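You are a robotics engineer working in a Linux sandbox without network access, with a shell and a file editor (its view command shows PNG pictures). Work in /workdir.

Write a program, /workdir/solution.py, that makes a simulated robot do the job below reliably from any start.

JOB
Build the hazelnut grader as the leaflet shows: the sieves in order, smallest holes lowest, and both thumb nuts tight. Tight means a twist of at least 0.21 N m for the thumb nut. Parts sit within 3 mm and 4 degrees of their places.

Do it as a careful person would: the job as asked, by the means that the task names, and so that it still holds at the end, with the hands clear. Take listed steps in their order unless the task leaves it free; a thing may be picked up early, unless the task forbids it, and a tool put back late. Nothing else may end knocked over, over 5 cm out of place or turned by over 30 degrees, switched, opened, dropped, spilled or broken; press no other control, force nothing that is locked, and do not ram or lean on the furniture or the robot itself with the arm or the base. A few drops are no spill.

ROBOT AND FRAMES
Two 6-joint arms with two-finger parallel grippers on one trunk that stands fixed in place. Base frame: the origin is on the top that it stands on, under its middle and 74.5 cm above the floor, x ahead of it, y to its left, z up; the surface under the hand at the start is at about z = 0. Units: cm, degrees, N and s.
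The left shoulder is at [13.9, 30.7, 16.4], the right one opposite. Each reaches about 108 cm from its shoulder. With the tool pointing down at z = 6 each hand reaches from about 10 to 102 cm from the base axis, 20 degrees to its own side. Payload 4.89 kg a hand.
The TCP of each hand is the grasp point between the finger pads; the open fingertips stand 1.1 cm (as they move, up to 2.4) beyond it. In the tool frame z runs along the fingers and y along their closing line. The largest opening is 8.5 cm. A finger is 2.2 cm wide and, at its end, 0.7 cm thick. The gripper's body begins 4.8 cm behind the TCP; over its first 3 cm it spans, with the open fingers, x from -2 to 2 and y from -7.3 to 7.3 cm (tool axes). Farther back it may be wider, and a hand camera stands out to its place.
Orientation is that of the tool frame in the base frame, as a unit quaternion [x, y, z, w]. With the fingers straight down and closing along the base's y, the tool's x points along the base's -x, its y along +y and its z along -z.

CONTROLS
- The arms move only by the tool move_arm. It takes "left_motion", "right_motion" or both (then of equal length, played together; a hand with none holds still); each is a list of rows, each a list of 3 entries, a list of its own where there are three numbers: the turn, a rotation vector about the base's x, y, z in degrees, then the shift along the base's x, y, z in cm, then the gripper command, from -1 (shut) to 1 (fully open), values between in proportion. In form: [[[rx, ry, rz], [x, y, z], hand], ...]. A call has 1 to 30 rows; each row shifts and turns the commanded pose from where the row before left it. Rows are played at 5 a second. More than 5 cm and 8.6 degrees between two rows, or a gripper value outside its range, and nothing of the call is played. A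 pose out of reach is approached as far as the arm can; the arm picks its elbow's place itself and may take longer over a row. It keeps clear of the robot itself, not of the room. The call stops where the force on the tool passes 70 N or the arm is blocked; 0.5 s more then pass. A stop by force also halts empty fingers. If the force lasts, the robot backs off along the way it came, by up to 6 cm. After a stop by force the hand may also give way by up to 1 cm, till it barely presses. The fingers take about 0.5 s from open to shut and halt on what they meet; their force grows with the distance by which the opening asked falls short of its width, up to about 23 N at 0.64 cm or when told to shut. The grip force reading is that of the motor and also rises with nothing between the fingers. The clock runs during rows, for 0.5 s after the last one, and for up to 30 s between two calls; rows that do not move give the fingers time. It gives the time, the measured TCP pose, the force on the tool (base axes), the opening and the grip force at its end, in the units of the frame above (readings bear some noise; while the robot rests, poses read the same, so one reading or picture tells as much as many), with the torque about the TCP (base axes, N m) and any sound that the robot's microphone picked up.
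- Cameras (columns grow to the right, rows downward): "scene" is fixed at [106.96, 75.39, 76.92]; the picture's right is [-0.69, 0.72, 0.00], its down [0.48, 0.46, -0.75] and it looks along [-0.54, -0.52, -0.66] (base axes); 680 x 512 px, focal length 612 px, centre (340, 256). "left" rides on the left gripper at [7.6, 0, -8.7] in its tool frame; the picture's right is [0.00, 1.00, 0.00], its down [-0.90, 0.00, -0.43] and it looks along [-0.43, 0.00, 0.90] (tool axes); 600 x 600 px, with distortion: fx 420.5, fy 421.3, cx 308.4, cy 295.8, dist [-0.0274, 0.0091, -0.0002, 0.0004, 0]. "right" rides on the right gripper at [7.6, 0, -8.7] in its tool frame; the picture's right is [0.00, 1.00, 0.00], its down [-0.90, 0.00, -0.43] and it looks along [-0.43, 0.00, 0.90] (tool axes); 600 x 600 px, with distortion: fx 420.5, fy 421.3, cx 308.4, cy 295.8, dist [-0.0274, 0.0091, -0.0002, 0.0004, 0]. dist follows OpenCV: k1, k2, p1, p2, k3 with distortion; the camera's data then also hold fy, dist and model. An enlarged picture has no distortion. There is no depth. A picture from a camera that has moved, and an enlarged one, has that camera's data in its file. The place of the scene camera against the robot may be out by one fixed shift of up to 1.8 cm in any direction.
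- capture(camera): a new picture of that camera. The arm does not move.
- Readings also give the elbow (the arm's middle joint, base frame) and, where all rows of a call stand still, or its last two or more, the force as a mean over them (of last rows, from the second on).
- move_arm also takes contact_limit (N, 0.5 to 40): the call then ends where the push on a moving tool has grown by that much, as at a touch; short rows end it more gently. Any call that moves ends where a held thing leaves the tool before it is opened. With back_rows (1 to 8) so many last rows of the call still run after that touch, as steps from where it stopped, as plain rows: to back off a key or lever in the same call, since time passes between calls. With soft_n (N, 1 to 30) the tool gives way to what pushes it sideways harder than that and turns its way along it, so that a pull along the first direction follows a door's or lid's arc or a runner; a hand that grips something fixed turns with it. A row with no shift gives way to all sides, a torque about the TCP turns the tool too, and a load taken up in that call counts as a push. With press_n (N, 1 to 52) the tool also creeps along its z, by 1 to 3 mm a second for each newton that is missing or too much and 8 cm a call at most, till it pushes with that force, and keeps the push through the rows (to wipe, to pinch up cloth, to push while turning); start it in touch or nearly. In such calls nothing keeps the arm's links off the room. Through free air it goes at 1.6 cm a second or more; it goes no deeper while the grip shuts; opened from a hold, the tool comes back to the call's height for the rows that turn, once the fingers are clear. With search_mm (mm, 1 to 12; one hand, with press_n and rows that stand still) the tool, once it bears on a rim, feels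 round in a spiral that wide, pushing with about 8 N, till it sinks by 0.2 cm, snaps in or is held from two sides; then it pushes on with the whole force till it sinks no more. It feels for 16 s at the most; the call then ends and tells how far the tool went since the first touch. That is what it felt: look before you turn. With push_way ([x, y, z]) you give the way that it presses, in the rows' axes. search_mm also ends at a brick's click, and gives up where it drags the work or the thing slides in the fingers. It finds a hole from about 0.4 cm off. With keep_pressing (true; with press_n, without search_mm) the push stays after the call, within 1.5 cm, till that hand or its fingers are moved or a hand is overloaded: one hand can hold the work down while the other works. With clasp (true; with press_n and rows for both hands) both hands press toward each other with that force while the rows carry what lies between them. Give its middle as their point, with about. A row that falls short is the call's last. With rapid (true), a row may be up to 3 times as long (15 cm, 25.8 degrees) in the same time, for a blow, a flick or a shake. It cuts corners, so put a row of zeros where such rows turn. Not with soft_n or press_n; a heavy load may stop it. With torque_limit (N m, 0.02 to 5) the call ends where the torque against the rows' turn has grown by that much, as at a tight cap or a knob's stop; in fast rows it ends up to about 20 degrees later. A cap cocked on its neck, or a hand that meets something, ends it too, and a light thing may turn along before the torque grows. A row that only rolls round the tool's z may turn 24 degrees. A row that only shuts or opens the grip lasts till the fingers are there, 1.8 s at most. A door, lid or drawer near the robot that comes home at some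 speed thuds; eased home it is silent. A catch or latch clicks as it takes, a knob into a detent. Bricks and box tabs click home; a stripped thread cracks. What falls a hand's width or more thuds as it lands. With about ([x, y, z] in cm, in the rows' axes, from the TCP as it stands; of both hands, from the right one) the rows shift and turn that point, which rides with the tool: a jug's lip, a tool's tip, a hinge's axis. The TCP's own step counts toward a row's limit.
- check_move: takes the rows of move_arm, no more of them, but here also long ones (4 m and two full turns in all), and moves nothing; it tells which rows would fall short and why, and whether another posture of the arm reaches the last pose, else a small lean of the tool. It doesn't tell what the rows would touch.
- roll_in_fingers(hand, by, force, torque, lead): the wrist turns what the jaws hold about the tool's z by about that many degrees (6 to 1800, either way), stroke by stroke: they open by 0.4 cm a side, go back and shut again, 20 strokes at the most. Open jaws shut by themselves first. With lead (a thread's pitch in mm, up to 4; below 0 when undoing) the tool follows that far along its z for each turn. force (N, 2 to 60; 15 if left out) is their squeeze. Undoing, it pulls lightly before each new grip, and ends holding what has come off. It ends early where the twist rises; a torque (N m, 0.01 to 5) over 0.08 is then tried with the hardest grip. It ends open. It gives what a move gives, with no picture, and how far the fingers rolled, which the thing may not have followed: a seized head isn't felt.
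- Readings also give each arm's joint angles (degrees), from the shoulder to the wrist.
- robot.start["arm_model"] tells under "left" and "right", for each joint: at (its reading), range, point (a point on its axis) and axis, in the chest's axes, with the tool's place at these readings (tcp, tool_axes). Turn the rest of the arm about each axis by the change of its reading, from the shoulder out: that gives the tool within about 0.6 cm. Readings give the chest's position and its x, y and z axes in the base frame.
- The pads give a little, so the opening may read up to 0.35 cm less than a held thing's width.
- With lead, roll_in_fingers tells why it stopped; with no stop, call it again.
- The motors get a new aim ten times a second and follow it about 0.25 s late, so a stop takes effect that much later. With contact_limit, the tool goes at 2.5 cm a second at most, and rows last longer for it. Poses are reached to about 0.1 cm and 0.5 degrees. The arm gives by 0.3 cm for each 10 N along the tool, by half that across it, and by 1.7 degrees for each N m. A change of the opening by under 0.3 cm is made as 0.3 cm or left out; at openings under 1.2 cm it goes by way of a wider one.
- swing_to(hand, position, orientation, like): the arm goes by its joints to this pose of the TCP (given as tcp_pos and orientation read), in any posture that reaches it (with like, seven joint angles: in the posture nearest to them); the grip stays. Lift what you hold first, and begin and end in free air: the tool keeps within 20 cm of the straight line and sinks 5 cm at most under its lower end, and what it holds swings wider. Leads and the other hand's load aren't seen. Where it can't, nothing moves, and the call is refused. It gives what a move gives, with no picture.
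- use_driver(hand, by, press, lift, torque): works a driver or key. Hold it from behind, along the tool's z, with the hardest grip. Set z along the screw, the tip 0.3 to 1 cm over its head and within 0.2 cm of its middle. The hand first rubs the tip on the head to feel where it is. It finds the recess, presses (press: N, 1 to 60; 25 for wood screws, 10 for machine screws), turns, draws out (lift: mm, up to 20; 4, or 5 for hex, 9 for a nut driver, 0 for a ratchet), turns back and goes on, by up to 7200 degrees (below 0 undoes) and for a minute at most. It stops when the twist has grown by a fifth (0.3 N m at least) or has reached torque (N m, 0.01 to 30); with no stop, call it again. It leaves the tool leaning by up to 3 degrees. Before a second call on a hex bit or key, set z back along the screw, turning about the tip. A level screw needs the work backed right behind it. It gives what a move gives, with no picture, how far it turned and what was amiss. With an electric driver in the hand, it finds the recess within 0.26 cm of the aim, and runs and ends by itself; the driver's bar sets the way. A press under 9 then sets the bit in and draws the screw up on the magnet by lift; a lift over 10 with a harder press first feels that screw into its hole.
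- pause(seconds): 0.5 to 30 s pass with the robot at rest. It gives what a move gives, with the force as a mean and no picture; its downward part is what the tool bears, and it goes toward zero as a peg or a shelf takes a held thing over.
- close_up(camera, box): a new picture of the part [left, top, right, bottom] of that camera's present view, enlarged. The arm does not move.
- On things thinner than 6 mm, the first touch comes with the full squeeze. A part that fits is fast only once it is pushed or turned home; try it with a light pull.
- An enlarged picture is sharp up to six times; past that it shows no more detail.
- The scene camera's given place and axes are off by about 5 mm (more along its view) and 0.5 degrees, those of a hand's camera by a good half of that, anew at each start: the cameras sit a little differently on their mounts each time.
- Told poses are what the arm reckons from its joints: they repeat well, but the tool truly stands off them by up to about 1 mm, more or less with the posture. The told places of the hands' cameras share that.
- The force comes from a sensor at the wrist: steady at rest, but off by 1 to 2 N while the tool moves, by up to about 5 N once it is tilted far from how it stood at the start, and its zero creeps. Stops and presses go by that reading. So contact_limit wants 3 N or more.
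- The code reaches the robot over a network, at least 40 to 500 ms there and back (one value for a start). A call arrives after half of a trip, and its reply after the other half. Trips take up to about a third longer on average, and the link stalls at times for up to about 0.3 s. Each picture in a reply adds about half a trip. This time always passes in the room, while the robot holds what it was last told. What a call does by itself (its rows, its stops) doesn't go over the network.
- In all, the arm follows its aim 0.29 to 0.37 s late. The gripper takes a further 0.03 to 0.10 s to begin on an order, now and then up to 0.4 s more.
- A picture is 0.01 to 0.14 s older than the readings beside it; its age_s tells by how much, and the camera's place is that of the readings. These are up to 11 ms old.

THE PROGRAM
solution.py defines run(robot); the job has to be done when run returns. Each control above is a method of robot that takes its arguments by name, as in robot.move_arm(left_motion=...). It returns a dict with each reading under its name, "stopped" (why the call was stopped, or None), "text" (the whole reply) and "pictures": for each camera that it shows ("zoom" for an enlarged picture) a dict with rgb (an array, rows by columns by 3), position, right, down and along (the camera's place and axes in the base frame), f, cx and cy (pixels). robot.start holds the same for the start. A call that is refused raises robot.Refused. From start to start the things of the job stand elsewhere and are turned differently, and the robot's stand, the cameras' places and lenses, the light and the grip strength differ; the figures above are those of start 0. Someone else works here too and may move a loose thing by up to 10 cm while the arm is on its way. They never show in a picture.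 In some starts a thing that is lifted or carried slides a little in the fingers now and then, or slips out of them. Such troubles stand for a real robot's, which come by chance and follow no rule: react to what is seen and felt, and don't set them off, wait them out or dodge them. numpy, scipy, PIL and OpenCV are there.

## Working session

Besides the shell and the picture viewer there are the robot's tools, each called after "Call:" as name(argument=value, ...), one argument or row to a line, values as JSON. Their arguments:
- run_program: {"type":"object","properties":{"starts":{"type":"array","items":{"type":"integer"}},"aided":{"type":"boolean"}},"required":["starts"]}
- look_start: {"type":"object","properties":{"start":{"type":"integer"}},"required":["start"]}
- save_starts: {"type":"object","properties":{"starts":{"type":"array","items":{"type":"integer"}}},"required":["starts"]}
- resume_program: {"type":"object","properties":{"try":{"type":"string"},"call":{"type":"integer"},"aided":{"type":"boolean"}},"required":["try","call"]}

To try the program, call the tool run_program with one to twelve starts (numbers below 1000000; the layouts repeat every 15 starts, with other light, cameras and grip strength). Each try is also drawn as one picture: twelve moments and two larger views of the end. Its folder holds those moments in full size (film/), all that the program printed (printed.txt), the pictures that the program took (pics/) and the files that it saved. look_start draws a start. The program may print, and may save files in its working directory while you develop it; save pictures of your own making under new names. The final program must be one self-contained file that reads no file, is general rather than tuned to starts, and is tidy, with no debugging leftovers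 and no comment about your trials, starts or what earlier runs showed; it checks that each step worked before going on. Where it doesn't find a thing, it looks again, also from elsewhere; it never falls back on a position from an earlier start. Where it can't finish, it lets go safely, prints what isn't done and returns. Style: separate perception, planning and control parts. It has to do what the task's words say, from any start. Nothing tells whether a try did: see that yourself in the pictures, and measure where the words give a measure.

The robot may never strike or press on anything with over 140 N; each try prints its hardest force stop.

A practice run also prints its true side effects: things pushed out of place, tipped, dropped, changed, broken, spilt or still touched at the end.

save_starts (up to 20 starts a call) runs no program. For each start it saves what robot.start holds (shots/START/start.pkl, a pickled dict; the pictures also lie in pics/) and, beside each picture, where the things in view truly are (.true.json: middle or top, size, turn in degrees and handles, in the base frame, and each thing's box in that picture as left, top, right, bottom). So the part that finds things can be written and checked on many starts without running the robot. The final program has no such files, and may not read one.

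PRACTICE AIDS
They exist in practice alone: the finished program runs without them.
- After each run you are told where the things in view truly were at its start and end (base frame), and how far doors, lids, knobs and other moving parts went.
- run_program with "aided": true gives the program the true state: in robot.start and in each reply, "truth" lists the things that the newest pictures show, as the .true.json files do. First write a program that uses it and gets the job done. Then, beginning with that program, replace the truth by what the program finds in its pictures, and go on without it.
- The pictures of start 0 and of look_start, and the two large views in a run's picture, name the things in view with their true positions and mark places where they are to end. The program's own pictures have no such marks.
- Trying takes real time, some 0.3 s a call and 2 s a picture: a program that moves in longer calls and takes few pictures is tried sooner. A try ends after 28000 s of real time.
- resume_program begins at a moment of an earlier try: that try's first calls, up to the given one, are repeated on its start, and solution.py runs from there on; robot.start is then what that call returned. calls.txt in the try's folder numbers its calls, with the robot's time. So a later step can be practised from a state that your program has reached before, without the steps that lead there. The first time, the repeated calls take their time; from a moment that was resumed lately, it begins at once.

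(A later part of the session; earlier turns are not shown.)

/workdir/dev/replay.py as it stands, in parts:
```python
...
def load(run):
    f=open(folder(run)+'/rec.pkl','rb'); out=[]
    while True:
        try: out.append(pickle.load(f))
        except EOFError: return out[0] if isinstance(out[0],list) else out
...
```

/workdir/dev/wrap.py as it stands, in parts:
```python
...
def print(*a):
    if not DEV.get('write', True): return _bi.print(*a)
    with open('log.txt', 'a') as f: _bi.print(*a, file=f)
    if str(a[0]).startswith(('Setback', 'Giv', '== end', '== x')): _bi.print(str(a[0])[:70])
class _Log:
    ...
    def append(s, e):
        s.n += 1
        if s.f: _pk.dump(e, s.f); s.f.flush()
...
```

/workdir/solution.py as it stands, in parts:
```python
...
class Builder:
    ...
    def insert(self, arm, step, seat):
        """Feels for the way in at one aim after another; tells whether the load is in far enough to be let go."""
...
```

```bash
cd /workdir && cat > dev/x9.py <<'E'
import sys; sys.path.insert(0,'/workdir/dev')
from replay import *
for run in sys.argv[1:]:
    log=load(run); t=None; print('==',run)
    for i,(nm,k,r) in enumerate(log):
        if nm=='roll_in_fingers':
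            s=k['hand']; print(i,k['by'],k['torque'],k['force'],'rolled',r['fingers rolled'],'strokes',r['strokes'],'dt %.1f'%(r['t']-t),'|',(r['stopped'] or '')[:150])
        t=r.get('t',t)
E
timeout 400 python dev/x9.py 23_100 23_101 23_102 23_103 23_107 26_107; cat runs/026_start107/log.txt | tail -40; sed -n '/dev wrapper/,$p' runs/026_start107/solution.py | tail -40
```

```text
== 23_100
  q -2.6 (21.9, 0.84) [0.08, 0.1] 2.75
  q -4.7 (22.3, 0.82) [0.11, 0.11] 2.82
  q -6.8 (21.9, 0.83) [0.05, 0.08] 2.82
  q -8.6 (21.5, 0.83) [0.07, 0.0] 2.82
  q -10.6 (21.4, 0.83) [0.06, -0.02] 2.82
  q -12.9 (21.6, 0.83) [0.05, 0.05] 2.82
  q -14.8 (22.2, 0.8) [0.0, -0.04] 2.75
  q -16.7 (21.4, 0.79) [0.04, -0.06] 2.75
  q -18.6 (21.8, 0.76) [-0.07, -0.1] 2.75
  q -20.7 (21.9, 0.79) [0.0, -0.02] 2.72
  q -22.8 (22.4, 0.78) [-0.08, -0.09] 2.69
  q -25.0 (21.8, 0.77) [-0.08, -0.1] 2.69
  q -26.8 (22.0, 0.8) [-0.09, -0.06] 2.62
  q -28.8 (22.2, 0.79) [0.05, -0.08] 2.59
released (22.3, 0.8) [0.02, 0.01]
zero [0.02, 0.0]
gripped 2.69 (22.9, 0.79) [0.09, 0.08]
  q 5.7 (21.8, 0.78) [0.14, 0.08] 2.72
  q 3.6 (21.5, 0.81) [0.18, 0.19] 2.72
  q 1.7 (21.2, 0.82) [0.18, 0.13] 2.75
  q -0.3 (20.8, 0.83) [0.13, 0.14] 2.75
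  q -2.3 (20.6, 0.83) [0.18, 0.1] 2.75
  q -4.4 (20.6, 0.83) [0.17, 0.07] 2.82
  q -6.5 (20.4, 0.81) [0.07, 0.12] 2.82
  q -8.6 (20.1, 0.85) [0.09, 0.1] 2.82
  q -10.7 (20.5, 0.82) [0.05, 0.09] 2.82
  q -12.5 (20.7, 0.82) [0.03, 0.02] 2.82
  q -14.9 (20.4, 0.81) [-0.01, -0.04] 2.82
  q -16.7 (20.5, 0.83) [0.03, -0.02] 2.75
  q -18.6 (20.5, 0.79) [0.04, -0.05] 2.75
  q -20.7 (20.4, 0.79) [0.03, -0.04] 2.72
  q -22.8 (21.0, 0.77) [-0.02, -0.05] 2.72
  q -24.7 (21.2, 0.78) [-0.05, -0.1] 2.69
  q -26.8 (20.8, 0.78) [-0.09, -0.06] 2.62
  q -28.7 (21.5, 0.8) [-0.15, -0.13] 2.62
  q -30.6 (21.3, 0.82) [0.08, 0.0] 2.59
  q -32.5 (20.8, 0.8) [0.1, 0.14] 2.59
  q -34.3 (19.6, 0.82) [0.14, 0.12] 2.59
  q -36.4 (18.2, 0.8) [0.26, 0.23] 2.59
released (18.4, 0.8) [0.02, 0.01]
    rec = _Rec(robot); b = None; globals()['ATTEMPTS'] = DEV.get('attempts', ATTEMPTS)
    try:
        if DEV['state']:
            b = _restore(rec, _pk.loads(DEV['state']))
        else:
            b = Builder(rec)
            if DEV['hook'] and not globals().get('FULL'):
                for arm in b.arms.values(): arm.rise(SURVEY_HEIGHT)
                b.find_stand(); b.calibrate(b.arms['left'])
            else: b.prepare()
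            _mark(b, rec, 0)
        if DEV['hook']: DEV['hook'](b, rec)
        else:
            while b.to_do and len(b.done) != DEV['stop_after']:
                b.advance(); _mark(b, rec, len(b.done))
            if not b.to_do: b.withdraw(); _mark(b, rec, 'end')
    except BaseException:
        print(_tb.format_exc()[-900:])
        if b: _mark(b, rec, 'x')
DEV['state']=b'\x80\x04\x95p\r\x00\x00\x00\x00\x00\x00}\x94(\x8c\x05sizes\x94\x8c\x16numpy._core.multiarray\x94\x8c\x0c_reconstruct\x94\x93\x94\x8c\x05numpy\x94\x8c\x07ndarray\x94\x93\x94K\x00\x85\x94C\x01b\x94\x87\x94R\x94(K\x01K\x07\x85\x94h\x05\x8c\x05dtype\x94\x93\x94\x8c\x02f8\x94\x89\x88\x87\x94R\x94(K\x03\x8c\x01<\x94NNNJ\xff\xff\xff\xffJ\xff\xff\xff\xffK\x00t\x94b\x89C8\x98\xc4\n.~\xef\xeb?\xfa\xc9\xe0\x00\xbeq\xee?+\x15x#\xb5\xd5\xf0?\xdb\xb3\xa9\xfb\x8bk\xf2?9\x93>P\xcc\x0f\xf4?-\xe4p\x87U\xa5\xf5?\xaa\xa3\x8d\'l1\xf7?\x94t\x94b\x8c\x05rests\x94]\x94(h\x04h\x07K\x00\x85\x94h\t\x87\x94R\x94(K\x01K\x04K\x04\x86\x94h\x11\x89C\x80\xc8\x95\x17_\xff\xff\xef?\x12c\xf02\xb1^I\xbf\x00\x00\x00\x00\x00\x00\x00\x00\x7f\x12\xd2q;qO@\x0bc\xf02\xb1^I?\xc8\x95\x17_\xff\xff\xef?\x00\x00\x00\x00\x00\x00\x00\x00\xb6\xf1V\x8d\xe7vI@\x00\x00\x00\x00\x00\x00\x00\x00\x00\x00\x00\x00\x00\x00\x00\x00\xff\xff\xff\xff\xff\xff\xef?tm\xbd\xc3dC\xfd?\x00\x00\x00\x00\x00\x00\x00\x00\x00\x00\x00\x00\x00\x00\x00\x00\x00\x00\x00\x00\x00\x00\x00\x00\x00\x00\x00\x00\x00\x00\xf0?\x94t\x94bh\x04h\x07K\x00\x85\x94h\t\x87\x94R\x94(K\x01K\x04K\x04\x86\x94h\x11\x89C\x80\x92\xc5/<\xfe\xff\xef?\xd8\xf1\xa6\x88\x82AU\xbf\x00\x00\x00\x00\x00\x00\x00\x00t2\x1b\xde\xafnO@\xd7\xf1\xa6\x88\x82AU?\x92\xc5/<\xfe\xff\xef?\x00\x00\x00\x00\x00\x00\x00\x004XCe\xad5G@\x00\x00\x00\x00\x00\x00\x00\x00\x00\x00\x00\x00\x00\x00\x00\x00\xfd\xff\xff\xff\xff\xff\xef?\x0e\x98$\xec\xc53\xfd?\x00\x00\x00\x00\x00\x00\x00\x00\x00\x00\x00\x00\x00\x00\x00\x00\x00\x00\x00\x00\x00\x00\x00\x00\x00\x00\x00\x00\x00\x00\xf0?\x94t\x94be\x8c\x06vacant\x94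]\x94(h\x04h\x07K\x00\x85\x94h\t\x87\x94R\x94(K\x01K\x03\x85\x94h\x11\x89C\x18\xf7,\xb9\xe8\xc0\x7fC@\xaf\xdcq\x8a\xd2\xac\x05\xc0\x9c\x99\x99\x99\x99\x99\xe9?\x94t\x94bh\x04h\x07K\x00\x85\x94h\t\x87\x94R\x94(K\x01K\x03\x85\x94h\x11\x89C\x18\xec\x85\xcb>gnI@\x86u\xf4"\xc8\xb7@@\x98\x99\x99\x99\x99\x99\xe9?\x94t\x94bh\x04h\x07K\x00\x85\x94h\t\x87\x94R\x94(K\x01K\x03\x85\x94h\x11\x89C\x18=\xbb\x9e\xado\x7fN@\xfbt\xee\xaf\xb3\xb88\xc0\x98\x99\x99\x99\x99\x99\xe9?\x94t\x94bh\x04h\x07K\x00\x85\x94h\t\x87\x94R\x94(K\x01K\x03\x85\x94h\x11\x89C\x18\x00l\x02}\x8e\xf0B@\xcd\xa9\x96\xee\xa6xG@\x98\x99\x99\x99\x99\x99\xe9?\x94t\x94bh\x04h\x07K\x00\x85\x94h\t\x87\x94R\x94(K\x01K\x03\x85\x94h\x11\x89C\x18*8\xcd,\xc0|C@\x02>\x03\xec9\xae8\xc0\x9c\x99\x99\x99\x99\x99\xe9?\x94t\x94bh\x04h\x07K\x00\x85\x94h\t\x87\x94R\x94(K\x01K\x03\x85\x94h\x11\x89C\x18\x1d+\x1e\x16-\x00I@W\x18\xc9\x96\xd4k+\xc0\x9c\x99\x99\x99\x99\x99\xe9?\x94t\x94bh\x04h\x07K\x00\x85\x94h\t\x87\x94R\x94(K\x01K\x03\x85\x94h\x11\x89C\x18\xf61\x8cX\x8bpI@Uo.\xd2\xbbwG@\x9c\x99\x99\x99\x99\x99\xe9?\x94t\x94be\x8c\x05stand\x94h\x04h\x07K\x00\x85\x94h\t\x87\x94R\x94(K\x01K\x04K\x04\x86\x94h\x11\x89C\x80\x007\x90H4\xcc\x8b?\xa30>\xd0>\xff\xef\xbf\x00\x00\x00\x00\x00\x00\x00\x00\xe6E\xa5\x94\x02\x85G@\xa30>\xd0>\xff\xef?\x007\x90H4\xcc\x8b?\x00\x00\x00\x00\x00\x00\x00\x00\x8a\x87\x9f96L.@\x00\x00\x00\x00\x00\x00\x00\x00\x00\x00\x00\x00\x00\x00\x00\x00\x00\x00\x00\x00\x00\x00\xf0?\x00\x00\x00\x00\x00\x00\x00\x00\x00\x00\x00\x00\x00\x00\x00\x00\x00\x00\x00\x00\x00\x00\x00\x00\x00\x00\x00\x00\x00\x00\x00\x00\x00\x00\x00\x00\x00\x00\xf0?\x94t\x94b\x8c\x05loose\x94]\x94((\x8c\tthumb nut\x94h\x04h\x07K\x00\x85\x94h\t\x87\x94R\x94(K\x01K\x04K\x04\x86\x94h\x11\x89C\x80\xc7\xf9\x80\x91V\xff\xef?>\xb7\xcb\x13\\\x08\x8a\xbf\x00\x00\x00\x00\x00\x00\x00\x00:\r\xcbm\xe3\xf7N@\xe6\xb6\xcb\x13\\\x08\x8a?\xc5\xf9\x80\x91V\xff\xef?\x00\x00\x00\x00\x00\x00\x00\x00\x974^\xeb[k?@\x00\x00\x00\x00\x00\x00\x00\x00\x00\x00\x00\x00\x00\x00\x00\x00\xfd\xff\xff\xff\xff\xff\xef?\xbd\xf7\x1a\xaf\xf5>\x01@\x00\x00\x00\x00\x00\x00\x00\x00\x00\x00\x00\x00\x00\x00\x00\x00\x00\x00\x00\x00\x00\x00\x00\x00\x00\x00\x00\x00\x00\x00\xf0?\x94t\x94bG?\xe7\xe5\xbe[\xe5\xbe\\G\x00\x00\x00\x00\x00\x00\x00\x00t\x94(hYh\x04h\x07K\x00\x85\x94h\t\x87\x94R\x94(K\x01K\x04K\x04\x86\x94h\x11\x89C\x80\x94F\x80h\xf0\xff\xef?\xfd\x91.\x08\xcf\x96o?\x00\x00\x00\x00\x00\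x00\x00\x00\xff\xbf\x1a\x97k\xf6N@>\x92.\x08\xcf\x96o\xbf\x95F\x80h\xf0\xff\xef?\x00\x00\x00\x00\x00\x00\x00\x00\xb0\x814\xd0\xb27C@\x00\x00\x00\x00\x00\x00\x00\x00\x00\x00\x00\x00\x00\x00\x00\x00\xfc\xff\xff\xff\xff\xff\xef?n\x8d\x0fW\xc5X\x01@\x00\x00\x00\x00\x00\x00\x00\x00\x00\x00\x00\x00\x00\x00\x00\x00\x00\x00\x00\x00\x00\x00\x00\x00\x00\x00\x00\x00\x00\x00\xf0?\x94t\x94bG?\xe8\xe3\x8e8\xe3\x8e9G\x00\x00\x00\x00\x00\x00\x00\x00t\x94e\x8c\x04done\x94K\x0e\x8c\x04arms\x94}\x94(\x8c\x04left\x94(h\x04h\x07K\x00\x85\x94h\t\x87\x94R\x94(K\x01K\x04K\x04\x86\x94h\x11\x89C\x80\xa03n\xa3\xc8\xfbJ?w#\x8d\xd0e\xe4\xec\xbf\xfer\x8c\x1dT\x83\xdb\xbf\x16\\\x0e4\xc8\x8d\x1e@\x9b/\xbaA\xff\xff\xef?`4|\xf0\xe5\xe4E?\x00\x08~}\xf8\xc8@?\x00\xa0\t\xdd\xa5^\x80\xbf\x00dk\xc5\xa1\xf8&\xbfO\x19\xe0>U\x83\xdb\xbf\xa4\xf6%Lf\xe4\xec?\xac\xcc\x04\xe3\xbeD!\xc0\x00\x00\x00\x00\x00\x00\x00\x00\x00\x00\x00\x00\x00\x00\x00\x00\x00\x00\x00\x00\x00\x00\x00\x00\x00\x00\x00\x00\x00\x00\xf0?\x94t\x94bh\x04h\x07K\x00\x85\x94h\t\x87\x94R\x94(K\x01K\x04K\x04\x86\x94h\x11\x89C\x80\x80\x99\xddx\xf4Nj\xbf\xa8\x0b\x8a\x80\xcc\xc7\xec\xbf\xb0\xb6\xa2\xce\n\xfa\xdb\xbf\x07\x8fr\xf5S\'\x1d@-F<.\xf4\xff\xef?-\xe0\x8c\r\xf9\'d\xbfg\x1c\x9f\x07z\xb6b\xbfN\xda\xdc<:,\xc2?t\x020\x0c\xc9\tP?S\x96(>\x1f\xfa\xdb\xbf+\x8ehq\xd2\xc7\xec?KoM\x15\x1d\x05!\xc0\x00\x00\x00\x00\x00\x00\x00\x00\x00\x00\x00\x00\x00\x00\x00\x00\x00\x00\x00\x00\x00\x00\x00\x00\x00\x00\x00\x00\x00\x00\xf0?\x94t\x94bG@\x0b333334N}\x94(\x8c\x08position\x94h\x04h\x07K\x00\x85\x94h\t\x87\x94R\x94(K\x01K\x03\x85\x94h\x11\x89C\x18\xe1z\x14\xaeG\x81E@\xd7\xa3p=\n\x17G@\x9a\x99\x99\x99\x99\x19F@\x94t\x94b\x8c\x05right\x94h\x04h\x07K\x00\x85\x94h\t\x87\x94R\x94(K\x01K\x03\x85\x94h\x11\x89C\x18-C\x1c\xeb\xe26J\xbf\x00\x00\x00\x00\x00\x00\xf0?-C\x1c\xeb\xe26*?\x94t\x94b\x8c\x04down\x94h\x04h\x07K\x00\x85\x94h\t\x87\x94R\x94(K\x01K\x03\x85\x94h\x11\x89C\x18j\xdeq\x8a\x8e\xe4\xec?\xc7\xba\xb8\x8d\x06\xf0F?\xc19#J{\x83\xdb?\x94t\x94b\x8c\x05along\x94h\x04h\x07K\x00\x85\x94h\t\x87\x94R\x94(K\x01K\x03\x85\x94h\x11\x89C\x18\xc19#J{\x83\xdb?\xfc\xa9\xf1\xd2Mb@?j\xdeq\x8a\x8e\xe4\xec\xbf\x94t\x94b\x8c\x01f\x94G@zH\x00\x00\x00\x00\x00\x8c\x02cx\x94G@sFfffff\x8c\x02cy\x94G@r|\xcc\xcc\xcc\xcc\xcd\x8c\x02fy\x94G@zT\xcc\xcc\xcc\xcc\xcd\x8c\x04dist\x94h\x04h\x07K\x00\x85\x94h\t\x87\x94R\x94(K\x01K\x05\x85\x94h\x11\x89C(\xe6?\xa4\xdf\xbe\x0e\x9c\xbf\xc2\x17&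S\x05\xa3\x82?-C\x1c\xeb\xe26*\xbf-C\x1c\xeb\xe26:?\x00\x00\x00\x00\x00\x00\x00\x00\x94t\x94b\x8c\x05model\x94\x8c\x06radial\x94\x8c\x05age_s\x94G?\xa3t\xbcj~\xf9\xdb\x8c\x03rgb\x94h\x04h\x07K\x00\x85\x94h\t\x87\x94R\x94(K\x01MX\x02MX\x02K\x00\x87\x94h\x11\x89C\x00\x94t\x94buh\x04h\x07K\x00\x85\x94h\t\x87\x94R\x94(K\x01K\x04K\x04\x86\x94h\x11\x89C\x80\xef(\xc3^\xa2\xfe\xef\xbf\xcd\x1da\xf7Y\xab\x92?\x0bn\xd5\x89\xe0qP\xbf\x01\x0b)t\x07\x93G@\x9b\x08\x9c\xe2\xca\xab\x92?\x13\x9d\xb5Z\xa0\xfe\xef?\xeb\xdb!\xfda\xbf[\xbfJ\xfc\xa9\x19\xb0q;@g_M\xeaS\xdfO?\xfb8\xd3\x8a\xf5\n\\\xbf\xf5E\xa3\xef\xfb\xff\xef\xbf\x96O\xa7g|\x91?@\x00\x00\x00\x00\x00\x00\x00\x00\x00\x00\x00\x00\x00\x00\x00\x00\x00\x00\x00\x00\x00\x00\x00\x00\x00\x00\x00\x00\x00\x00\xf0?\x94t\x94bG@\x0b\x1e\xb8Q\xeb\x85\x1ft\x94\x8c\x05right\x94(h\x04h\x07K\x00\x85\x94h\t\x87\x94R\x94(K\x01K\x04K\x04\x86\x94h\x11\x89C\x80o\n\xefQ\xdf\xedN?\x8e\xac\xa3\x88\xc2\xe3\xec\xbf\xcf\x91\xfd\xc7\x00\x86\xdb\xbf\xfd\xae%\xa0V\x8e\x1e@\x04\xae\r\xd3\xfe\xff\xef?\xf8=\xaa\x0ck)E?\xb7}V\xdd\xab~K?33\xb7\x9f\xb7A\x1d\xbf\x00~\'\xed\x7fq?\xbf\xc1C\x89\x17\x03\x86\xdb\xbf\x10\xd53\xc0\xc2\xe3\xec?\xf8\xcfH\xc5\xd6~!\xc0\x00\x00\x00\x00\x00\x00\x00\x00\x00\x00\x00\x00\x00\x00\x00\x00\x00\x00\x00\x00\x00\x00\x00\x00\x00\x00\x00\x00\x00\x00\xf0?\x94t\x94bh\x04h\x07K\x00\x85\x94h\t\x87\x94R\x94(K\x01K\x04K\x04\x86\x94h\x11\x89C\x80\xdbn\xb1\x08\x9fYb?\x1e_\x8dc\xd5\xf7\xec\xbf6\xf3\x99e\x041\xdb\xbfT\xe9\xa9\x8e\xaa\xfe\x1e@\x1ebY\x88\xec\xff\xef?\xef\x93;%cg>?\xec\x91\xfc\x90\xcd\x8bq?\x02\xe4A\xca\n\x98\x9e\xbf\xe1\xe0)\x13\x13\'n\xbf\xe2\x1c\xf2\x19\x1c1\xdb\xbf:\x03\x00\xf2\xc5\xf7\xec?u g2\x04O!\xc0\x00\x00\x00\x00\x00\x00\x00\x00\x00\x00\x00\x00\x00\x00\x00\x00\x00\x00\x00\x00\x00\x00\x00\x00\x00\x00\x00\x00\x00\x00\xf0?\x94t\x94bG@\x01\x99\x99\x99\x99\x99\x9aN}\x94(\x8c\x08position\x94h\x04h\x07K\x00\x85\x94h\t\x87\x94R\x94(K\x01K\x03\x85\x94h\x11\x89C\x18\x00\x00\x00\x00\x00\xe0C@\xf6(\\\x8f\xc2\xf5\x02@\xaeG\xe1z\x14NB@\x94t\x94b\x8c\x05right\x94h\x04h\x07K\x00\x85\x94h\t\x87\x94R\x94(K\x01K\x03\x85\x94h\x11\x89C\x18\xe0\x9c\x11\xa5\xbd\xc1g\xbf\x00\x00\x00\x00\x00\x00\xf0?\xfc\xa9\xf1\xd2Mb@?\x94t\x94b\x8c\x04down\x94h\x04h\x07K\x00\x85\x94h\t\x87\x94R\x94(K\x01K\x03\x85\x94h\x11\x89C\x18j\xdeq\x8a\x8e\xe4\xec?{\x14\xaeG\xe1zd?I\x9d\x80&\xc2\x86\xdb?\x94t\x94b\x8c\x05along\x94h\x04h\x07K\x00\x85\x94h\t\x87\x94R\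x94(K\x01K\x03\x85\x94h\x11\x89C\x18I\x9d\x80&\xc2\x86\xdb?_\x07\xce\x19Q\xda[?j\xdeq\x8a\x8e\xe4\xec\xbf\x94t\x94bh\x95G@zH\x00\x00\x00\x00\x00\x8c\x02cx\x94G@sFfffff\x8c\x02cy\x94G@r|\xcc\xcc\xcc\xcc\xcd\x8c\x02fy\x94G@zT\xcc\xcc\xcc\xcc\xcd\x8c\x04dist\x94h\x04h\x07K\x00\x85\x94h\t\x87\x94R\x94(K\x01K\x05\x85\x94h\x11\x89C(\xe6?\xa4\xdf\xbe\x0e\x9c\xbf\xc2\x17&S\x05\xa3\x82?-C\x1c\xeb\xe26*\xbf-C\x1c\xeb\xe26:?\x00\x00\x00\x00\x00\x00\x00\x00\x94t\x94b\x8c\x05model\x94\x8c\x06radial\x94\x8c\x05age_s\x94G?\xa2\xf1\xa9\xfb\xe7l\x8bh\xa3h\x04h\x07K\x00\x85\x94h\t\x87\x94R\x94(K\x01MX\x02MX\x02K\x00\x87\x94h\x11\x89h\xa8t\x94buh\x04h\x07K\x00\x85\x94h\t\x87\x94R\x94(K\x01K\x04K\x04\x86\x94h\x11\x89C\x80\xef]\x7f@\xda\xff\xef\xbfy\xa7\x08Q\xc0\xdf\xf2\xbe\x10\x9a\xd8\xbeW\x93x\xbf\x1a\xfb\xa9\xd6\xbc\xfeD@y\xa7\x08Q\xc0\xdf\xf2>\xef]\x7f@\xda\xff\xef?\x10\x9a\xd8\xbeW\x93x\xbf\x84\xf5xJ\x8b\xf2=\xc0\x10\x9a\xd8\xbeW\x93x?\x10\x9a\xd8\xbeW\x93x\xbf\xdd\xbb\xfe\x80\xb4\xff\xef\xbf\xda.ip\xc3\x03C@\x00\x00\x00\x00\x00\x00\x00\x00\x00\x00\x00\x00\x00\x00\x00\x00\x00\x00\x00\x00\x00\x00\x00\x00\x00\x00\x00\x00\x00\x00\xf0?\x94t\x94bG@\x01\xae\x14z\xe1G\xaet\x94uu.'
def hook(b, rec):
    arm = b.arms['left']; arm.asked_opening = arm.opening
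    step = b.to_do[0]; nut = [shifted(step.seat(b.stand), .03 * Z)]
    def see():
        v = arm.look_at(NUT, nut[0], .6); f = fit_level([v], NUT, nut[0], .3, .3); nut[0] = upright(f.frame[:3, 3], yaw_of(f.frame))
        return round(float(yaw_of(f.frame) % 30), 1), round(f.support, 2)
    def torque():
        return [arm.note(rec.pause(seconds=.5))['left_torque'][2] for _ in range(2)]
    print('start', see(), round(tool_yaw(arm.tool), 1), torque(), yaw_of(b.stand))
    for rnd in range(2):
        y = yaw_of(nut[0]) + 15; y = 15 + wrapped(y - 15, 30.)
        arm.move(tool_down((*nut[0][:2, 3], arm.tool[2, 3]), y)); print('zero', torque()); arm.grip(0.0); print('gripped', arm.opening, see(), torque())
        for i in range(22):
            arm.play([(-1.0 * Z, np.zeros(3))] * 2 + [STILL] * 3); t = torque()
            print('  q', round(tool_yaw(arm.tool), 1), see(), t, arm.opening)
            if abs(t[-1]) > (.21 if rnd == 0 else .45): break
        arm.grip(4.4); print('released', see(), torque())
    arm.rise()

DEV['hook']=hookTraceback (most recent call last):
  File "/workdir/dev/x9.py", line 7, in <module>
    s=k['hand']; print(i,k['by'],k['torque'],k['force'],'rolled',r['fingers rolled'],'strokes',r['strokes'],'dt %.1f'%(r['t']-t),'|',(r['stopped'] or '')[:150])
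                                             ~^^^^^^^^^
KeyError: 'force'
```

```bash
cd /workdir && sed -i "s/k\['force'\]/k.get('force')/" dev/x9.py && timeout 500 python dev/x9.py 23_100 23_101 23_102 23_103 23_107 24_107 2>&1 | cut -c1-190; head -22 runs/026_start107/log.txt | cut -c1-200
```

```text
== 23_100
466 1080.0 0.27 None rolled 1080.0 strokes 7 dt 63.7 | 
469 1080.0 0.27 None rolled 1080.0 strokes 7 dt 64.6 | 
472 1080.0 0.27 None rolled 20.0 strokes 2 dt 12.7 | the twist at the wrist rose to the torque asked for
475 60.0 0.35 None rolled 46.0 strokes 2 dt 15.9 | the twist at the wrist rose to the torque asked for
478 60.0 0.35 None rolled 60.0 strokes 2 dt 16.1 | 
481 30.0 0.27 None rolled 30.0 strokes 2 dt 13.4 | 
506 1080.0 0.27 None rolled 0.0 strokes 2 dt 11.8 | the twist at the wrist rose to the torque asked for
509 60.0 0.35 None rolled 8.0 strokes 2 dt 11.6 | the twist at the wrist rose to the torque asked for
512 60.0 0.35 None rolled 9.0 strokes 2 dt 12.1 | the twist at the wrist rose to the torque asked for
515 30.0 0.27 None rolled 8.0 strokes 2 dt 11.5 | the twist at the wrist rose to the torque asked for
565 1080.0 0.27 None rolled 1080.0 strokes 7 dt 63.4 | 
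568 1080.0 0.27 None rolled 1080.0 strokes 7 dt 63.4 | 
571 1080.0 0.27 None rolled 9.0 strokes 2 dt 11.5 | the twist at the wrist rose to the torque asked for
574 60.0 0.35 None rolled 9.0 strokes 2 dt 12.8 | the twist at the wrist rose to the torque asked for
577 60.0 0.35 None rolled 19.0 strokes 2 dt 12.0 | the twist at the wrist rose to the torque asked for
580 30.0 0.27 None rolled 16.0 strokes 2 dt 12.9 | the twist at the wrist rose to the torque asked for
== 23_101
527 1080.0 0.27 None rolled 1080.0 strokes 7 dt 67.0 | 
530 1080.0 0.27 None rolled 1080.0 strokes 7 dt 66.7 | 
533 1080.0 0.27 None rolled 19.0 strokes 2 dt 14.3 | the twist at the wrist rose to the torque asked for
536 60.0 0.35 None rolled 60.0 strokes 2 dt 16.2 | 
539 60.0 0.35 None rolled 0.0 strokes 2 dt 12.5 | the twist at the wrist rose to the torque asked for
542 30.0 0.27 None rolled 0.0 strokes 2 dt 12.6 | the twist at the wrist rose to the torque asked for
588 1080.0 0.27 None rolled 1060.0 strokes 7 dt 67.5 | 
591 1080.0 0.27 None rolled 1060.0 strokes 7 dt 65.9 | 
594 1080.0 0.27 None rolled 61.0 strokes 3 dt 15.8 | the twist at the wrist rose to the torque asked for
597 60.0 0.35 None rolled 0.0 strokes 2 dt 12.7 | the twist at the wrist rose to the torque asked for
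600 60.0 0.35 None rolled 60.0 strokes 2 dt 16.2 | 
603 30.0 0.27 None rolled 0.0 strokes 2 dt 12.5 | the twist at the wrist rose to the torque asked for
== 23_102
435 1080.0 0.27 None rolled 1080.0 strokes 7 dt 64.7 | 
438 1080.0 0.27 None rolled 1080.0 strokes 7 dt 64.4 | 
441 1080.0 0.27 None rolled 20.0 strokes 2 dt 13.5 | the twist at the wrist rose to the torque asked for
444 60.0 0.35 None rolled 28.0 strokes 2 dt 14.2 | the twist at the wrist rose to the torque asked for
447 60.0 0.35 None rolled 0.0 strokes 2 dt 12.0 | the twist at the wrist rose to the torque asked for
450 30.0 0.27 None rolled 0.0 strokes 2 dt 11.8 | the twist at the wrist rose to the torque asked for
500 1080.0 0.27 None rolled 1060.0 strokes 7 dt 64.1 | 
503 1080.0 0.27 None rolled 1060.0 strokes 7 dt 64.8 | 
506 1080.0 0.27 None rolled 38.0 strokes 2 dt 14.3 | the twist at the wrist rose to the torque asked for
509 60.0 0.35 None rolled 33.0 strokes 2 dt 14.4 | the twist at the wrist rose to the torque asked for
512 60.0 0.35 None rolled 37.0 strokes 2 dt 13.9 | the twist at the wrist rose to the torque asked for
515 30.0 0.27 None rolled 0.0 strokes 2 dt 11.8 | the twist at the wrist rose to the torque asked for
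== 23_103
439 1080.0 0.27 None rolled 1080.0 strokes 7 dt 62.6 | 
442 1080.0 0.27 None rolled 1080.0 strokes 7 dt 66.3 | 
445 1080.0 0.27 None rolled 0.0 strokes 2 dt 11.7 | the twist at the wrist rose to the torque asked for
448 60.0 0.35 None rolled 29.0 strokes 2 dt 14.1 | the twist at the wrist rose to the torque asked for
451 60.0 0.35 None rolled 40.0 strokes 2 dt 14.7 | the twist at the wrist rose to the torque asked for
454 30.0 0.27 None rolled 0.0 strokes 2 dt 12.4 | the twist at the wrist rose to the torque asked for
500 1080.0 0.27 None rolled 1060.0 strokes 7 dt 64.1 | 
503 1080.0 0.27 None rolled 1060.0 strokes 7 dt 66.2 | 
506 1080.0 0.27 None rolled 38.0 strokes 2 dt 13.9 | the twist at the wrist rose to the torque asked for
509 60.0 0.35 None rolled 34.0 strokes 2 dt 14.7 | the twist at the wrist rose to the torque asked for
512 60.0 0.35 None rolled 0.0 strokes 2 dt 12.1 | the twist at the wrist rose to the torque asked for
515 30.0 0.27 None rolled 0.0 strokes 2 dt 11.8 | the twist at the wrist rose to the torque asked for
== 23_107
439 1080.0 0.27 None rolled 1080.0 strokes 7 dt 63.9 | 
442 1080.0 0.27 None rolled 1080.0 strokes 7 dt 64.2 | 
445 1080.0 0.27 None rolled 19.0 strokes 2 dt 12.6 | the twist at the wrist rose to the torque asked for
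448 60.0 0.35 None rolled 60.0 strokes 1 dt 7.2 | 
451 60.0 0.35 None rolled 60.0 strokes 2 dt 15.0 | 
454 30.0 0.27 None rolled 30.0 strokes 1 dt 6.7 | 
479 1080.0 0.27 None rolled 234.0 strokes 4 dt 27.4 | the twist at the wrist rose to the torque asked for
482 60.0 0.35 None rolled 60.0 strokes 1 dt 7.2 | 
485 60.0 0.35 None rolled 60.0 strokes 1 dt 7.2 | 
488 30.0 0.27 None rolled 30.0 strokes 1 dt 6.3 | 
513 1080.0 0.27 None rolled 222.0 strokes 4 dt 27.4 | the twist at the wrist rose to the torque asked for
516 60.0 0.35 None rolled 60.0 strokes 1 dt 7.5 | 
519 60.0 0.35 None rolled 60.0 strokes 1 dt 7.2 | 
522 30.0 0.27 None rolled 30.0 strokes 1 dt 6.2 | 
547 1080.0 0.27 None rolled 44.0 strokes 2 dt 15.0 | the twist at the wrist rose to the torque asked for
550 60.0 0.35 None rolled 60.0 strokes 1 dt 7.5 | 
553 60.0 0.35 None rolled 60.0 strokes 1 dt 7.2 | 
556 30.0 0.27 None rolled 30.0 strokes 2 dt 14.1 | 
581 1080.0 0.27 None rolled 414.0 strokes 5 dt 39.8 | the twist at the wrist rose to the torque asked for
584 60.0 0.35 None rolled 60.0 strokes 1 dt 7.5 | 
587 60.0 0.35 None rolled 60.0 strokes 1 dt 6.3 | 
590 30.0 0.27 None rolled 30.0 strokes 1 dt 6.3 | 
615 1080.0 0.27 None rolled 45.0 strokes 2 dt 14.3 | the twist at the wrist rose to the torque asked for
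618 60.0 0.35 None rolled 60.0 strokes 1 dt 7.2 | 
621 60.0 0.35 None rolled 60.0 strokes 1 dt 7.3 | 
624 30.0 0.27 None rolled 30.0 strokes 1 dt 6.3 | 
== 24_107
2 360 0.12 15 rolled 14.0 strokes 2 dt 13.6 | the twist at the wrist rose to the torque asked for
6 90 0.16 15 rolled 16.0 strokes 2 dt 13.3 | the twist at the wrist rose to the torque asked for
10 90 0.21 15 rolled 20.0 strokes 2 dt 13.5 | the twist at the wrist rose to the torque asked for
14 360 0.24 15 rolled 20.0 strokes 2 dt 13.8 | the twist at the wrist rose to the torque asked for
18 90 0.24 60 rolled 55.0 strokes 2 dt 16.8 | the twist at the wrist rose to the torque asked for
22 60 0.35 60 rolled 47.0 strokes 2 dt 16.9 | the twist at the wrist rose to the torque asked for
26 60 0.35 60 rolled 60.0 strokes 1 dt 7.5 | 
30 90 0.24 60 rolled 55.0 strokes 2 dt 17.0 | the twist at the wrist rose to the torque asked for
34 90 0.24 15 rolled 34.0 strokes 2 dt 14.1 | the twist at the wrist rose to the torque asked for
38 90 0.27 60 rolled 70.0 strokes 2 dt 17.8 | the twist at the wrist rose to the torque asked for
42 90 0.3 60 rolled 56.0 strokes 2 dt 17.3 | the twist at the wrist rose to the torque asked for
47 60 0.24 60 rolled 60.0 strokes 1 dt 7.2 | 
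51 60 0.35 60 rolled 60.0 strokes 1 dt 7.5 | 
56 60 0.24 60 rolled 1.0 strokes 2 dt 13.3 | the twist at the wrist rose to the torque asked for
60 60 0.35 60 rolled 0.0 strokes 2 dt 13.7 | the twist at the wrist rose to the torque asked for
65 60 0.24 60 rolled 9.0 strokes 2 dt 13.3 | the twist at the wrist rose to the torque asked for
69 60 0.35 60 rolled 60.0 strokes 2 dt 17.4 | 
start (0.0, 0.83) -1.1 [-0.02, 0.01] 89.2222957822742
zero [0.0, 0.0]
gripped 2.69 (0.5, 0.8) [0.09, 0.08]
  q 13.3 (29.1, 0.79) [0.07, 0.12] 2.72
  q 11.3 (28.8, 0.82) [0.11, 0.06] 2.72
  q 9.5 (28.4, 0.81) [0.14, 0.1] 2.75
  q 7.5 (26.1, 0.81) [0.09, 0.09] 2.72
  q 5.6 (25.5, 0.81) [0.09, 0.13] 2.75
  q 3.4 (22.9, 0.81) [0.12, 0.13] 2.75
  q 1.6 (22.8, 0.8) [0.13, 0.14] 2.75
  q -0.6 (22.0, 0.81) [0.09, 0.12] 2.75
  q -2.6 (21.9, 0.84) [0.08, 0.1] 2.75
  q -4.7 (22.3, 0.82) [0.11, 0.11] 2.82
  q -6.8 (21.9, 0.83) [0.05, 0.08] 2.82
  q -8.6 (21.5, 0.83) [0.07, 0.0] 2.82
  q -10.6 (21.4, 0.83) [0.06, -0.02] 2.82
  q -12.9 (21.6, 0.83) [0.05, 0.05] 2.82
  q -14.8 (22.2, 0.8) [0.0, -0.04] 2.75
  q -16.7 (21.4, 0.79) [0.04, -0.06] 2.75
  q -18.6 (21.8, 0.76) [-0.07, -0.1] 2.75
  q -20.7 (21.9, 0.79) [0.0, -0.02] 2.72
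  q -22.8 (22.4, 0.78) [-0.08, -0.09] 2.69
```

```bash
cd /workdir && for r in 024 026; do echo == $r; wc -l runs/${r}_start107/calls.txt; grep -n "roll_in" runs/${r}_start107/calls.txt | head -8; done; grep -n "roll_in" runs/023_start107/calls.txt | head -5; sed -n 430,452p runs/026_start107/calls.txt; sed -n 430,452p runs/024_start107/calls.txt; sed -n 1,60p runs/026_start107/log.txt | cut -c1-100 | sed -n 20,30p
```

```text
== 024
517 runs/024_start107/calls.txt
439:439 1014.0 s roll_in_fingers
442:442 1085.3 s roll_in_fingers
446:446 1105.9 s roll_in_fingers
450:450 1122.2 s roll_in_fingers
454:454 1138.8 s roll_in_fingers
458:458 1155.6 s roll_in_fingers
462:462 1175.7 s roll_in_fingers
466:466 1195.9 s roll_in_fingers
== 026
646 runs/026_start107/calls.txt
439:439 1014.0 s roll_in_fingers
442:442 1085.3 s roll_in_fingers
439:439 1014.0 s roll_in_fingers
442:442 1085.3 s roll_in_fingers
445:445 1104.9 s roll_in_fingers
448:448 1115.4 s roll_in_fingers
451:451 1134.4 s roll_in_fingers
430 933.5 s close_up
431 938.7 s move_arm
432 939.0 s close_up
433 941.1 s move_arm
434 941.4 s close_up
435 945.2 s move_arm
436 947.0 s move_arm
437 947.3 s close_up
438 950.1 s move_arm
439 1014.0 s roll_in_fingers
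440 1019.5 s move_arm
441 1021.1 s move_arm
442 1085.3 s roll_in_fingers
443 1090.7 s move_arm
444 1092.3 s move_arm
445 1092.6 s close_up
446 1094.4 s pause
447 1095.6 s pause
448 1097.6 s move_arm
449 1098.9 s pause
450 1100.1 s pause
451 1101.7 s move_arm
452 1101.9 s close_up
430 933.5 s close_up
431 938.7 s move_arm
432 939.0 s close_up
433 941.1 s move_arm
434 941.4 s close_up
435 945.2 s move_arm
436 947.0 s move_arm
437 947.3 s close_up
438 950.1 s move_arm
439 1014.0 s roll_in_fingers
440 1019.5 s move_arm
441 1021.1 s move_arm
442 1085.3 s roll_in_fingers
443 1090.7 s move_arm
444 1092.3 s move_arm
445 1092.6 s close_up
446 1105.9 s roll_in_fingers
447 1107.2 s move_arm
448 1108.9 s move_arm
449 1109.0 s close_up
450 1122.2 s roll_in_fingers
451 1123.7 s move_arm
452 1125.3 s move_arm
  q -18.6 (21.8, 0.76) [-0.07, -0.1] 2.75
  q -20.7 (21.9, 0.79) [0.0, -0.02] 2.72
  q -22.8 (22.4, 0.78) [-0.08, -0.09] 2.69
  q -25.0 (21.8, 0.77) [-0.08, -0.1] 2.69
  q -26.8 (22.0, 0.8) [-0.09, -0.06] 2.62
  q -28.8 (22.2, 0.79) [0.05, -0.08] 2.59
released (22.3, 0.8) [0.02, 0.01]
zero [0.02, 0.0]
gripped 2.69 (22.9, 0.79) [0.09, 0.08]
  q 5.7 (21.8, 0.78) [0.14, 0.08] 2.72
  q 3.6 (21.5, 0.81) [0.18, 0.19] 2.72
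```

```bash
cd /workdir && sed -n 590,622p runs/027_start122/calls.txt; cat > dev/nut_lib.py <<'E'
import numpy as np
from scipy.spatial.transform import Rotation
class N:
    def __init__(s, robot):
        s.r = robot; st = robot.start; s.rep = st
        s.side = min(('left','right'), key=lambda k: abs(st[k+'_tcp_pos'][2]-26.5))
        s.hand = 2*st[s.side+'_grip_width']/8.5-1
        s.xy = np.array(s.pos[:2]); s.z = s.pos[2]
    def g(s,k): return s.rep[s.side+'_'+k]
    @property
    def pos(s): return s.g('tcp_pos')
    @property
    def yaw(s):
        m = Rotation.from_quat(s.g('orientation')).as_matrix(); return float(np.degrees(np.arctan2(-m[1,0],-m[0,0])))
    def rows(s, rows, **k):
        s.rep = s.r.move_arm(**{s.side+'_motion': [[list(map(float,a)), list(map(float,b)), float(s.hand)] for a,b in rows]}, **k); return s.rep
    def to(s, yaw):
        d = (yaw-s.yaw+180)%360-180; n = int(abs(d)/8)+1; sh = np.append(s.xy-s.pos[:2], 0)
        s.rows([([0,0,d/n], sh/n)]*n+[([0,0,0],[0,0,0])]*2)
    def turn(s, d, n=1, still=3, **k): return s.rows([([0,0,d/n],[0,0,0])]*n+[([0,0,0],[0,0,0])]*still, **k)
    def grip(s, w): s.hand = 2*w/8.5-1; s.rows([([0,0,0],[0,0,0])]*3)
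    def nut(s):
        rep = s.r.close_up(camera=s.side, box=[250,250,370,370]); tr = [t for t in rep.get('truth',[]) if 'thumb' in t['name']]
        if not tr: return None
        t = min(tr, key=lambda t: np.linalg.norm(np.array(t['centre'][:2])-s.xy)); return t['yaw']
    def torque(s, n=2):
        out = []
        for _ in range(n): s.rep = s.r.pause(seconds=.5); out.append(s.g('torque')[2])
        return out
    def roll(s, yaw, by, tq, force):
        s.to(yaw); w = s.g('joint angles')[-1]
        s.rep = rep = s.r.roll_in_fingers(hand=s.side, by=by, force=force, torque=tq, lead=1.25); s.hand = 2*s.g('grip_width')/8.5-1
        d = w-s.g('joint angles')[-1]; s.turn(d, int(abs(d)/8)+1, 0)
        print('roll', round(yaw,1), by, tq, force, '->', rep['fingers rolled'], rep['strokes'], int(bool(rep['stopped'])), 'nut', s.nut())
E
cat dev/nut_lib.py > solution.py; cat >> solution.py <<'E'
def run(robot):
    n = N(robot); base = n.yaw-7.5
    print(n.side, n.pos, n.yaw, n.nut(), n.torque())
    n.roll(base+7.5, 1080., .25, 15.)
    for sh in (0,15,7.5,-7.5): n.roll(base+sh, 60., .4, 60.)
    y = n.nut()
    n.to(base+((y-base+15)%30-15)+8); print('zero', n.torque(3)); n.grip(0.)
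    for i in range(18):
        n.turn(-2., 2); print(round(n.yaw,1), n.g('torque')[2], n.torque(), n.g('grip_width'), n.g('finger_force'), n.nut())
    n.grip(3.6); print('open', n.nut(), n.torque(3))
E
python -c "import ast;ast.parse(open('solution.py').read())"
```

```text
590 1385.6 s move_arm
591 1385.7 s close_up
592 1388.3 s move_arm
593 1389.4 s move_arm
594 1451.8 s roll_in_fingers
595 1456.7 s move_arm
596 1458.4 s move_arm
597 1521.0 s roll_in_fingers
598 1526.3 s move_arm
599 1528.0 s move_arm
600 1542.0 s roll_in_fingers
601 1543.0 s move_arm
602 1544.5 s move_arm
603 1551.8 s roll_in_fingers
604 1554.2 s move_arm
605 1555.9 s move_arm
606 1569.3 s roll_in_fingers
607 1570.4 s move_arm
608 1571.9 s move_arm
609 1579.2 s roll_in_fingers
610 1581.5 s move_arm
611 1583.2 s move_arm
612 1590.7 s roll_in_fingers
613 1593.0 s move_arm
614 1594.9 s move_arm
615 1597.2 s move_arm
616 1597.4 s close_up
617 1599.3 s move_arm
618 1599.5 s close_up
619 1603.2 s move_arm
620 1606.0 s move_arm
621 1607.5 s move_arm
```

Call:
resume_program(
  try="027_start122",
  call=599,
  aided=true,
)

```text
start 122: the program ran to its end; ended at 1682 s after 106 calls; force stops 0; side effects: none; picture: runs/028_start122/film.png
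truly, at the start (base frame, cm): sieve stand middle [47.1, 15.2, 13.0], turned 89.0 degrees; catch pan middle [61.0, -2.7, 2.3], turned 90.0 degrees; sieve middle [39.0, -2.6, 2.3], turned 90.0 degrees; sieve middle [50.9, 33.5, 2.3], turned 90.0 degrees; sieve middle [61.0, -24.7, 2.3], turned 90.0 degrees; sieve middle [37.9, 47.0, 2.3], turned 90.0 degrees; sieve middle [39.0, -24.6, 2.3], turned 90.0 degrees; sieve middle [50.0, -13.6, 2.3], turned 90.0 degrees; sieve middle [50.9, 47.0, 2.3], turned 90.0 degrees; sieve lid middle [37.9, 33.5, 2.2], turned 90.0 degrees; clamp bar middle [42.9, 58.0, 1.3], turned -180.0 degrees; rubber buffer middle [56.4, 58.0, 1.4], turned 90.0 degrees; washer middle [62.9, 46.5, 1.7], turned 90.0 degrees; rubber buffer middle [62.4, 58.0, 1.4], turned 90.0 degrees; washer middle [62.9, 51.0, 1.7], turned 90.0 degrees; thumb nut middle [61.9, 31.5, 1.5], turned 90.0 degrees
truly, at the end (base frame, cm): sieve stand middle [47.1, 15.2, 13.0], turned 89.0 degrees; catch pan middle [47.0, 15.2, 3.1], turned 162.0 degrees; sieve middle [47.1, 15.2, 5.3], turned 89.0 degrees; sieve middle [47.1, 15.2, 7.5], turned 89.0 degrees; sieve middle [47.1, 15.3, 9.7], turned 89.0 degrees; sieve middle [47.1, 15.2, 11.9], turned 89.0 degrees; sieve middle [47.1, 15.2, 14.1], turned 89.0 degrees; sieve middle [47.2, 15.2, 16.3], turned 89.0 degrees; sieve middle [47.1, 15.1, 18.5], turned 89.0 degrees; sieve lid middle [47.0, 15.1, 20.6], turned 124.0 degrees; clamp bar middle [47.1, 15.1, 22.6], turned -91.0 degrees; rubber buffer middle [46.9, 7.3, 23.6], turned 89.0 degrees; washer middle [47.2, 23.0, 24.2], turned 87.0 degrees; rubber buffer middle [47.2, 23.0, 23.6], turned 89.0 degrees; washer middle [47.0, 7.4, 24.2], turned 67.0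 degrees; thumb nut middle [47.2, 23.0, 25.0], turned 79.0 degrees
left [47.28, 22.96, 27.19] 9.984152394358604 115.0 [-0.02, -0.01]
roll 10.0 1080.0 0.25 15.0 -> 43.0 2 1 nut 85.0
roll 2.5 60.0 0.4 60.0 -> 60.0 1 0 nut 81.0
roll 17.5 60.0 0.4 60.0 -> 1.0 2 1 nut 81.0
roll 10.0 60.0 0.4 60.0 -> 60.0 1 0 nut 80.0
roll -5.0 60.0 0.4 60.0 -> 60.0 1 0 nut 80.0
zero [-0.02, -0.03, -0.02]
-3.7 0.12 [0.13, 0.05] 2.75 27.1 80.0
-5.8 0.16 [0.11, 0.05] 2.81 26.3 80.0
-7.5 0.09 [0.04, 0.14] 2.81 26.1 80.0
-9.8 0.12 [0.08, 0.08] 2.81 26.8 80.0
-11.5 0.09 [0.05, 0.09] 2.81 26.9 80.0
-13.9 0.07 [0.02, -0.03] 2.81 26.9 80.0
-15.7 0.1 [0.02, -0.06] 2.75 27.1 80.0
-17.9 -0.02 [-0.09, -0.14] 2.75 27.2 80.0
-19.6 -0.01 [-0.03, -0.08] 2.75 27.1 80.0
-21.6 0.02 [-0.04, -0.07] 2.73 27.0 80.0
-24.0 -0.1 [-0.13, -0.14] 2.73 26.8 80.0
-25.9 -0.1 [-0.15, -0.14] 2.67 26.4 80.0
-27.9 -0.19 [-0.15, -0.13] 2.65 26.9 81.0
-29.9 -0.17 [-0.07, -0.09] 2.59 26.6 81.0
-31.4 0.08 [0.01, 0.02] 2.57 26.8 81.0
-33.2 0.23 [0.21, 0.11] 2.59 26.7 81.0
-35.2 0.29 [0.2, 0.14] 2.65 26.6 80.0
-37.3 0.31 [0.16, 0.18] 2.65 26.8 79.0
open 79.0 [-0.03, -0.04, -0.02]
```

```bash
cd /workdir; cat dev/nut_lib.py > solution.py; cat >> solution.py <<'E'
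def sweep(n, step, count, still=0):
    z = n.torque(2); n.grip(0.); out = []
    for i in range(count):
        n.turn(-step, 1, still); out.append('%.2f/%.2f' % (n.g('torque')[2], n.g('grip_width')) + ('[%s]' % n.nut() if i % 3 == 2 else ''))
    n.grip(3.6); print('sweep', step, 'zero', z, ' '.join(out), 'nut', n.nut())
def run(robot):
    n = N(robot); base = n.yaw-7.5
    n.roll(base+7.5, 1080., .25, 15.)
    n.to(base+20); sweep(n, 3., 21)
    n.to(base+20); sweep(n, 5., 12)
    n.to(base+20); sweep(n, 8., 8)
    for sh in (0, 15, 30): n.roll(base+sh, 100., 1.0, 60.)
    for sh in (0, 15, 30): n.roll(base+sh, 100., 1.0, 15.)
E
```

```text
(no output)
```

Call:
resume_program(
  try="027_start122",
  call=599,
  aided=true,
)

```text
start 122: the program ran to its end; ended at 1688 s after 100 calls; force stops 0; side effects: none; picture: runs/029_start122/film.png
truly, at the start (base frame, cm): sieve stand middle [47.1, 15.2, 13.0], turned 89.0 degrees; catch pan middle [61.0, -2.7, 2.3], turned 90.0 degrees; sieve middle [39.0, -2.6, 2.3], turned 90.0 degrees; sieve middle [50.9, 33.5, 2.3], turned 90.0 degrees; sieve middle [61.0, -24.7, 2.3], turned 90.0 degrees; sieve middle [37.9, 47.0, 2.3], turned 90.0 degrees; sieve middle [39.0, -24.6, 2.3], turned 90.0 degrees; sieve middle [50.0, -13.6, 2.3], turned 90.0 degrees; sieve middle [50.9, 47.0, 2.3], turned 90.0 degrees; sieve lid middle [37.9, 33.5, 2.2], turned 90.0 degrees; clamp bar middle [42.9, 58.0, 1.3], turned -180.0 degrees; rubber buffer middle [56.4, 58.0, 1.4], turned 90.0 degrees; washer middle [62.9, 46.5, 1.7], turned 90.0 degrees; rubber buffer middle [62.4, 58.0, 1.4], turned 90.0 degrees; washer middle [62.9, 51.0, 1.7], turned 90.0 degrees; thumb nut middle [61.9, 31.5, 1.5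], turned 90.0 degrees
truly, at the end (base frame, cm): sieve stand middle [47.1, 15.2, 13.0], turned 89.0 degrees; catch pan middle [47.0, 15.2, 3.1], turned 162.0 degrees; sieve middle [47.1, 15.2, 5.3], turned 89.0 degrees; sieve middle [47.1, 15.2, 7.5], turned 89.0 degrees; sieve middle [47.1, 15.3, 9.7], turned 89.0 degrees; sieve middle [47.1, 15.2, 11.9], turned 89.0 degrees; sieve middle [47.1, 15.2, 14.1], turned 89.0 degrees; sieve middle [47.2, 15.2, 16.3], turned 89.0 degrees; sieve middle [47.1, 15.1, 18.5], turned 89.0 degrees; sieve lid middle [47.0, 15.1, 20.6], turned 124.0 degrees; clamp bar middle [47.1, 15.1, 22.6], turned -91.0 degrees; rubber buffer middle [46.9, 7.3, 23.6], turned 89.0 degrees; rubber buffer middle [47.2, 23.0, 23.6], turned 89.0 degrees; thumb nut middle [47.2, 23.0, 25.0], turned 77.0 degrees; thumb nut middle [46.9, 7.4, 25.0], turned 76.0 degrees; parts board middle [48.9, 44.5, 0.8], turned 90.0 degrees
roll 10.0 1080.0 0.25 15.0 -> 43.0 2 1 nut 84.0
sweep 3.0 zero [-0.02, -0.01] -0.13/2.65 0.18/2.57 0.39/2.59[84.0] 0.41/2.65 0.35/2.67 0.34/2.73[81.0] 0.29/2.73 0.25/2.75 0.21/2.75[81.0] 0.08/2.81 0.15/2.81 0.14/2.81[80.0] 0.09/2.75 0.00/2.75 0.01/2.73[80.0] -0.05/2.67 -0.12/2.65 0.08/2.59[81.0] 0.34/2.59 0.37/2.65 0.31/2.67[80.0] nut 80.0
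sweep 5.0 zero [-0.01, -0.02] -0.11/2.65 0.17/2.59 0.41/2.65[80.0] 0.33/2.73 0.27/2.75 0.22/2.81[79.0] 0.15/2.81 0.08/2.75 -0.01/2.73[79.0] -0.06/2.67 0.10/2.59 0.42/2.65[79.0] nut 79.0
sweep 8.0 zero [-0.01, -0.03] -0.09/2.65 0.40/2.65 0.31/2.75[79.0] 0.18/2.81 0.06/2.75 -0.03/2.73[79.0] 0.09/2.59 0.35/2.67 nut 78.0
roll 2.5 100.0 1.0 60.0 -> 100.0 2 0 nut 78.0
roll 17.5 100.0 1.0 60.0 -> 100.0 2 0 nut 78.0
roll 32.5 100.0 1.0 60.0 -> 100.0 2 0 nut 77.0
roll 2.5 100.0 1.0 15.0 -> 100.0 2 0 nut 77.0
roll 17.5 100.0 1.0 15.0 -> 100.0 2 0 nut 77.0
roll 32.5 100.0 1.0 15.0 -> 100.0 2 0 nut 77.0
```

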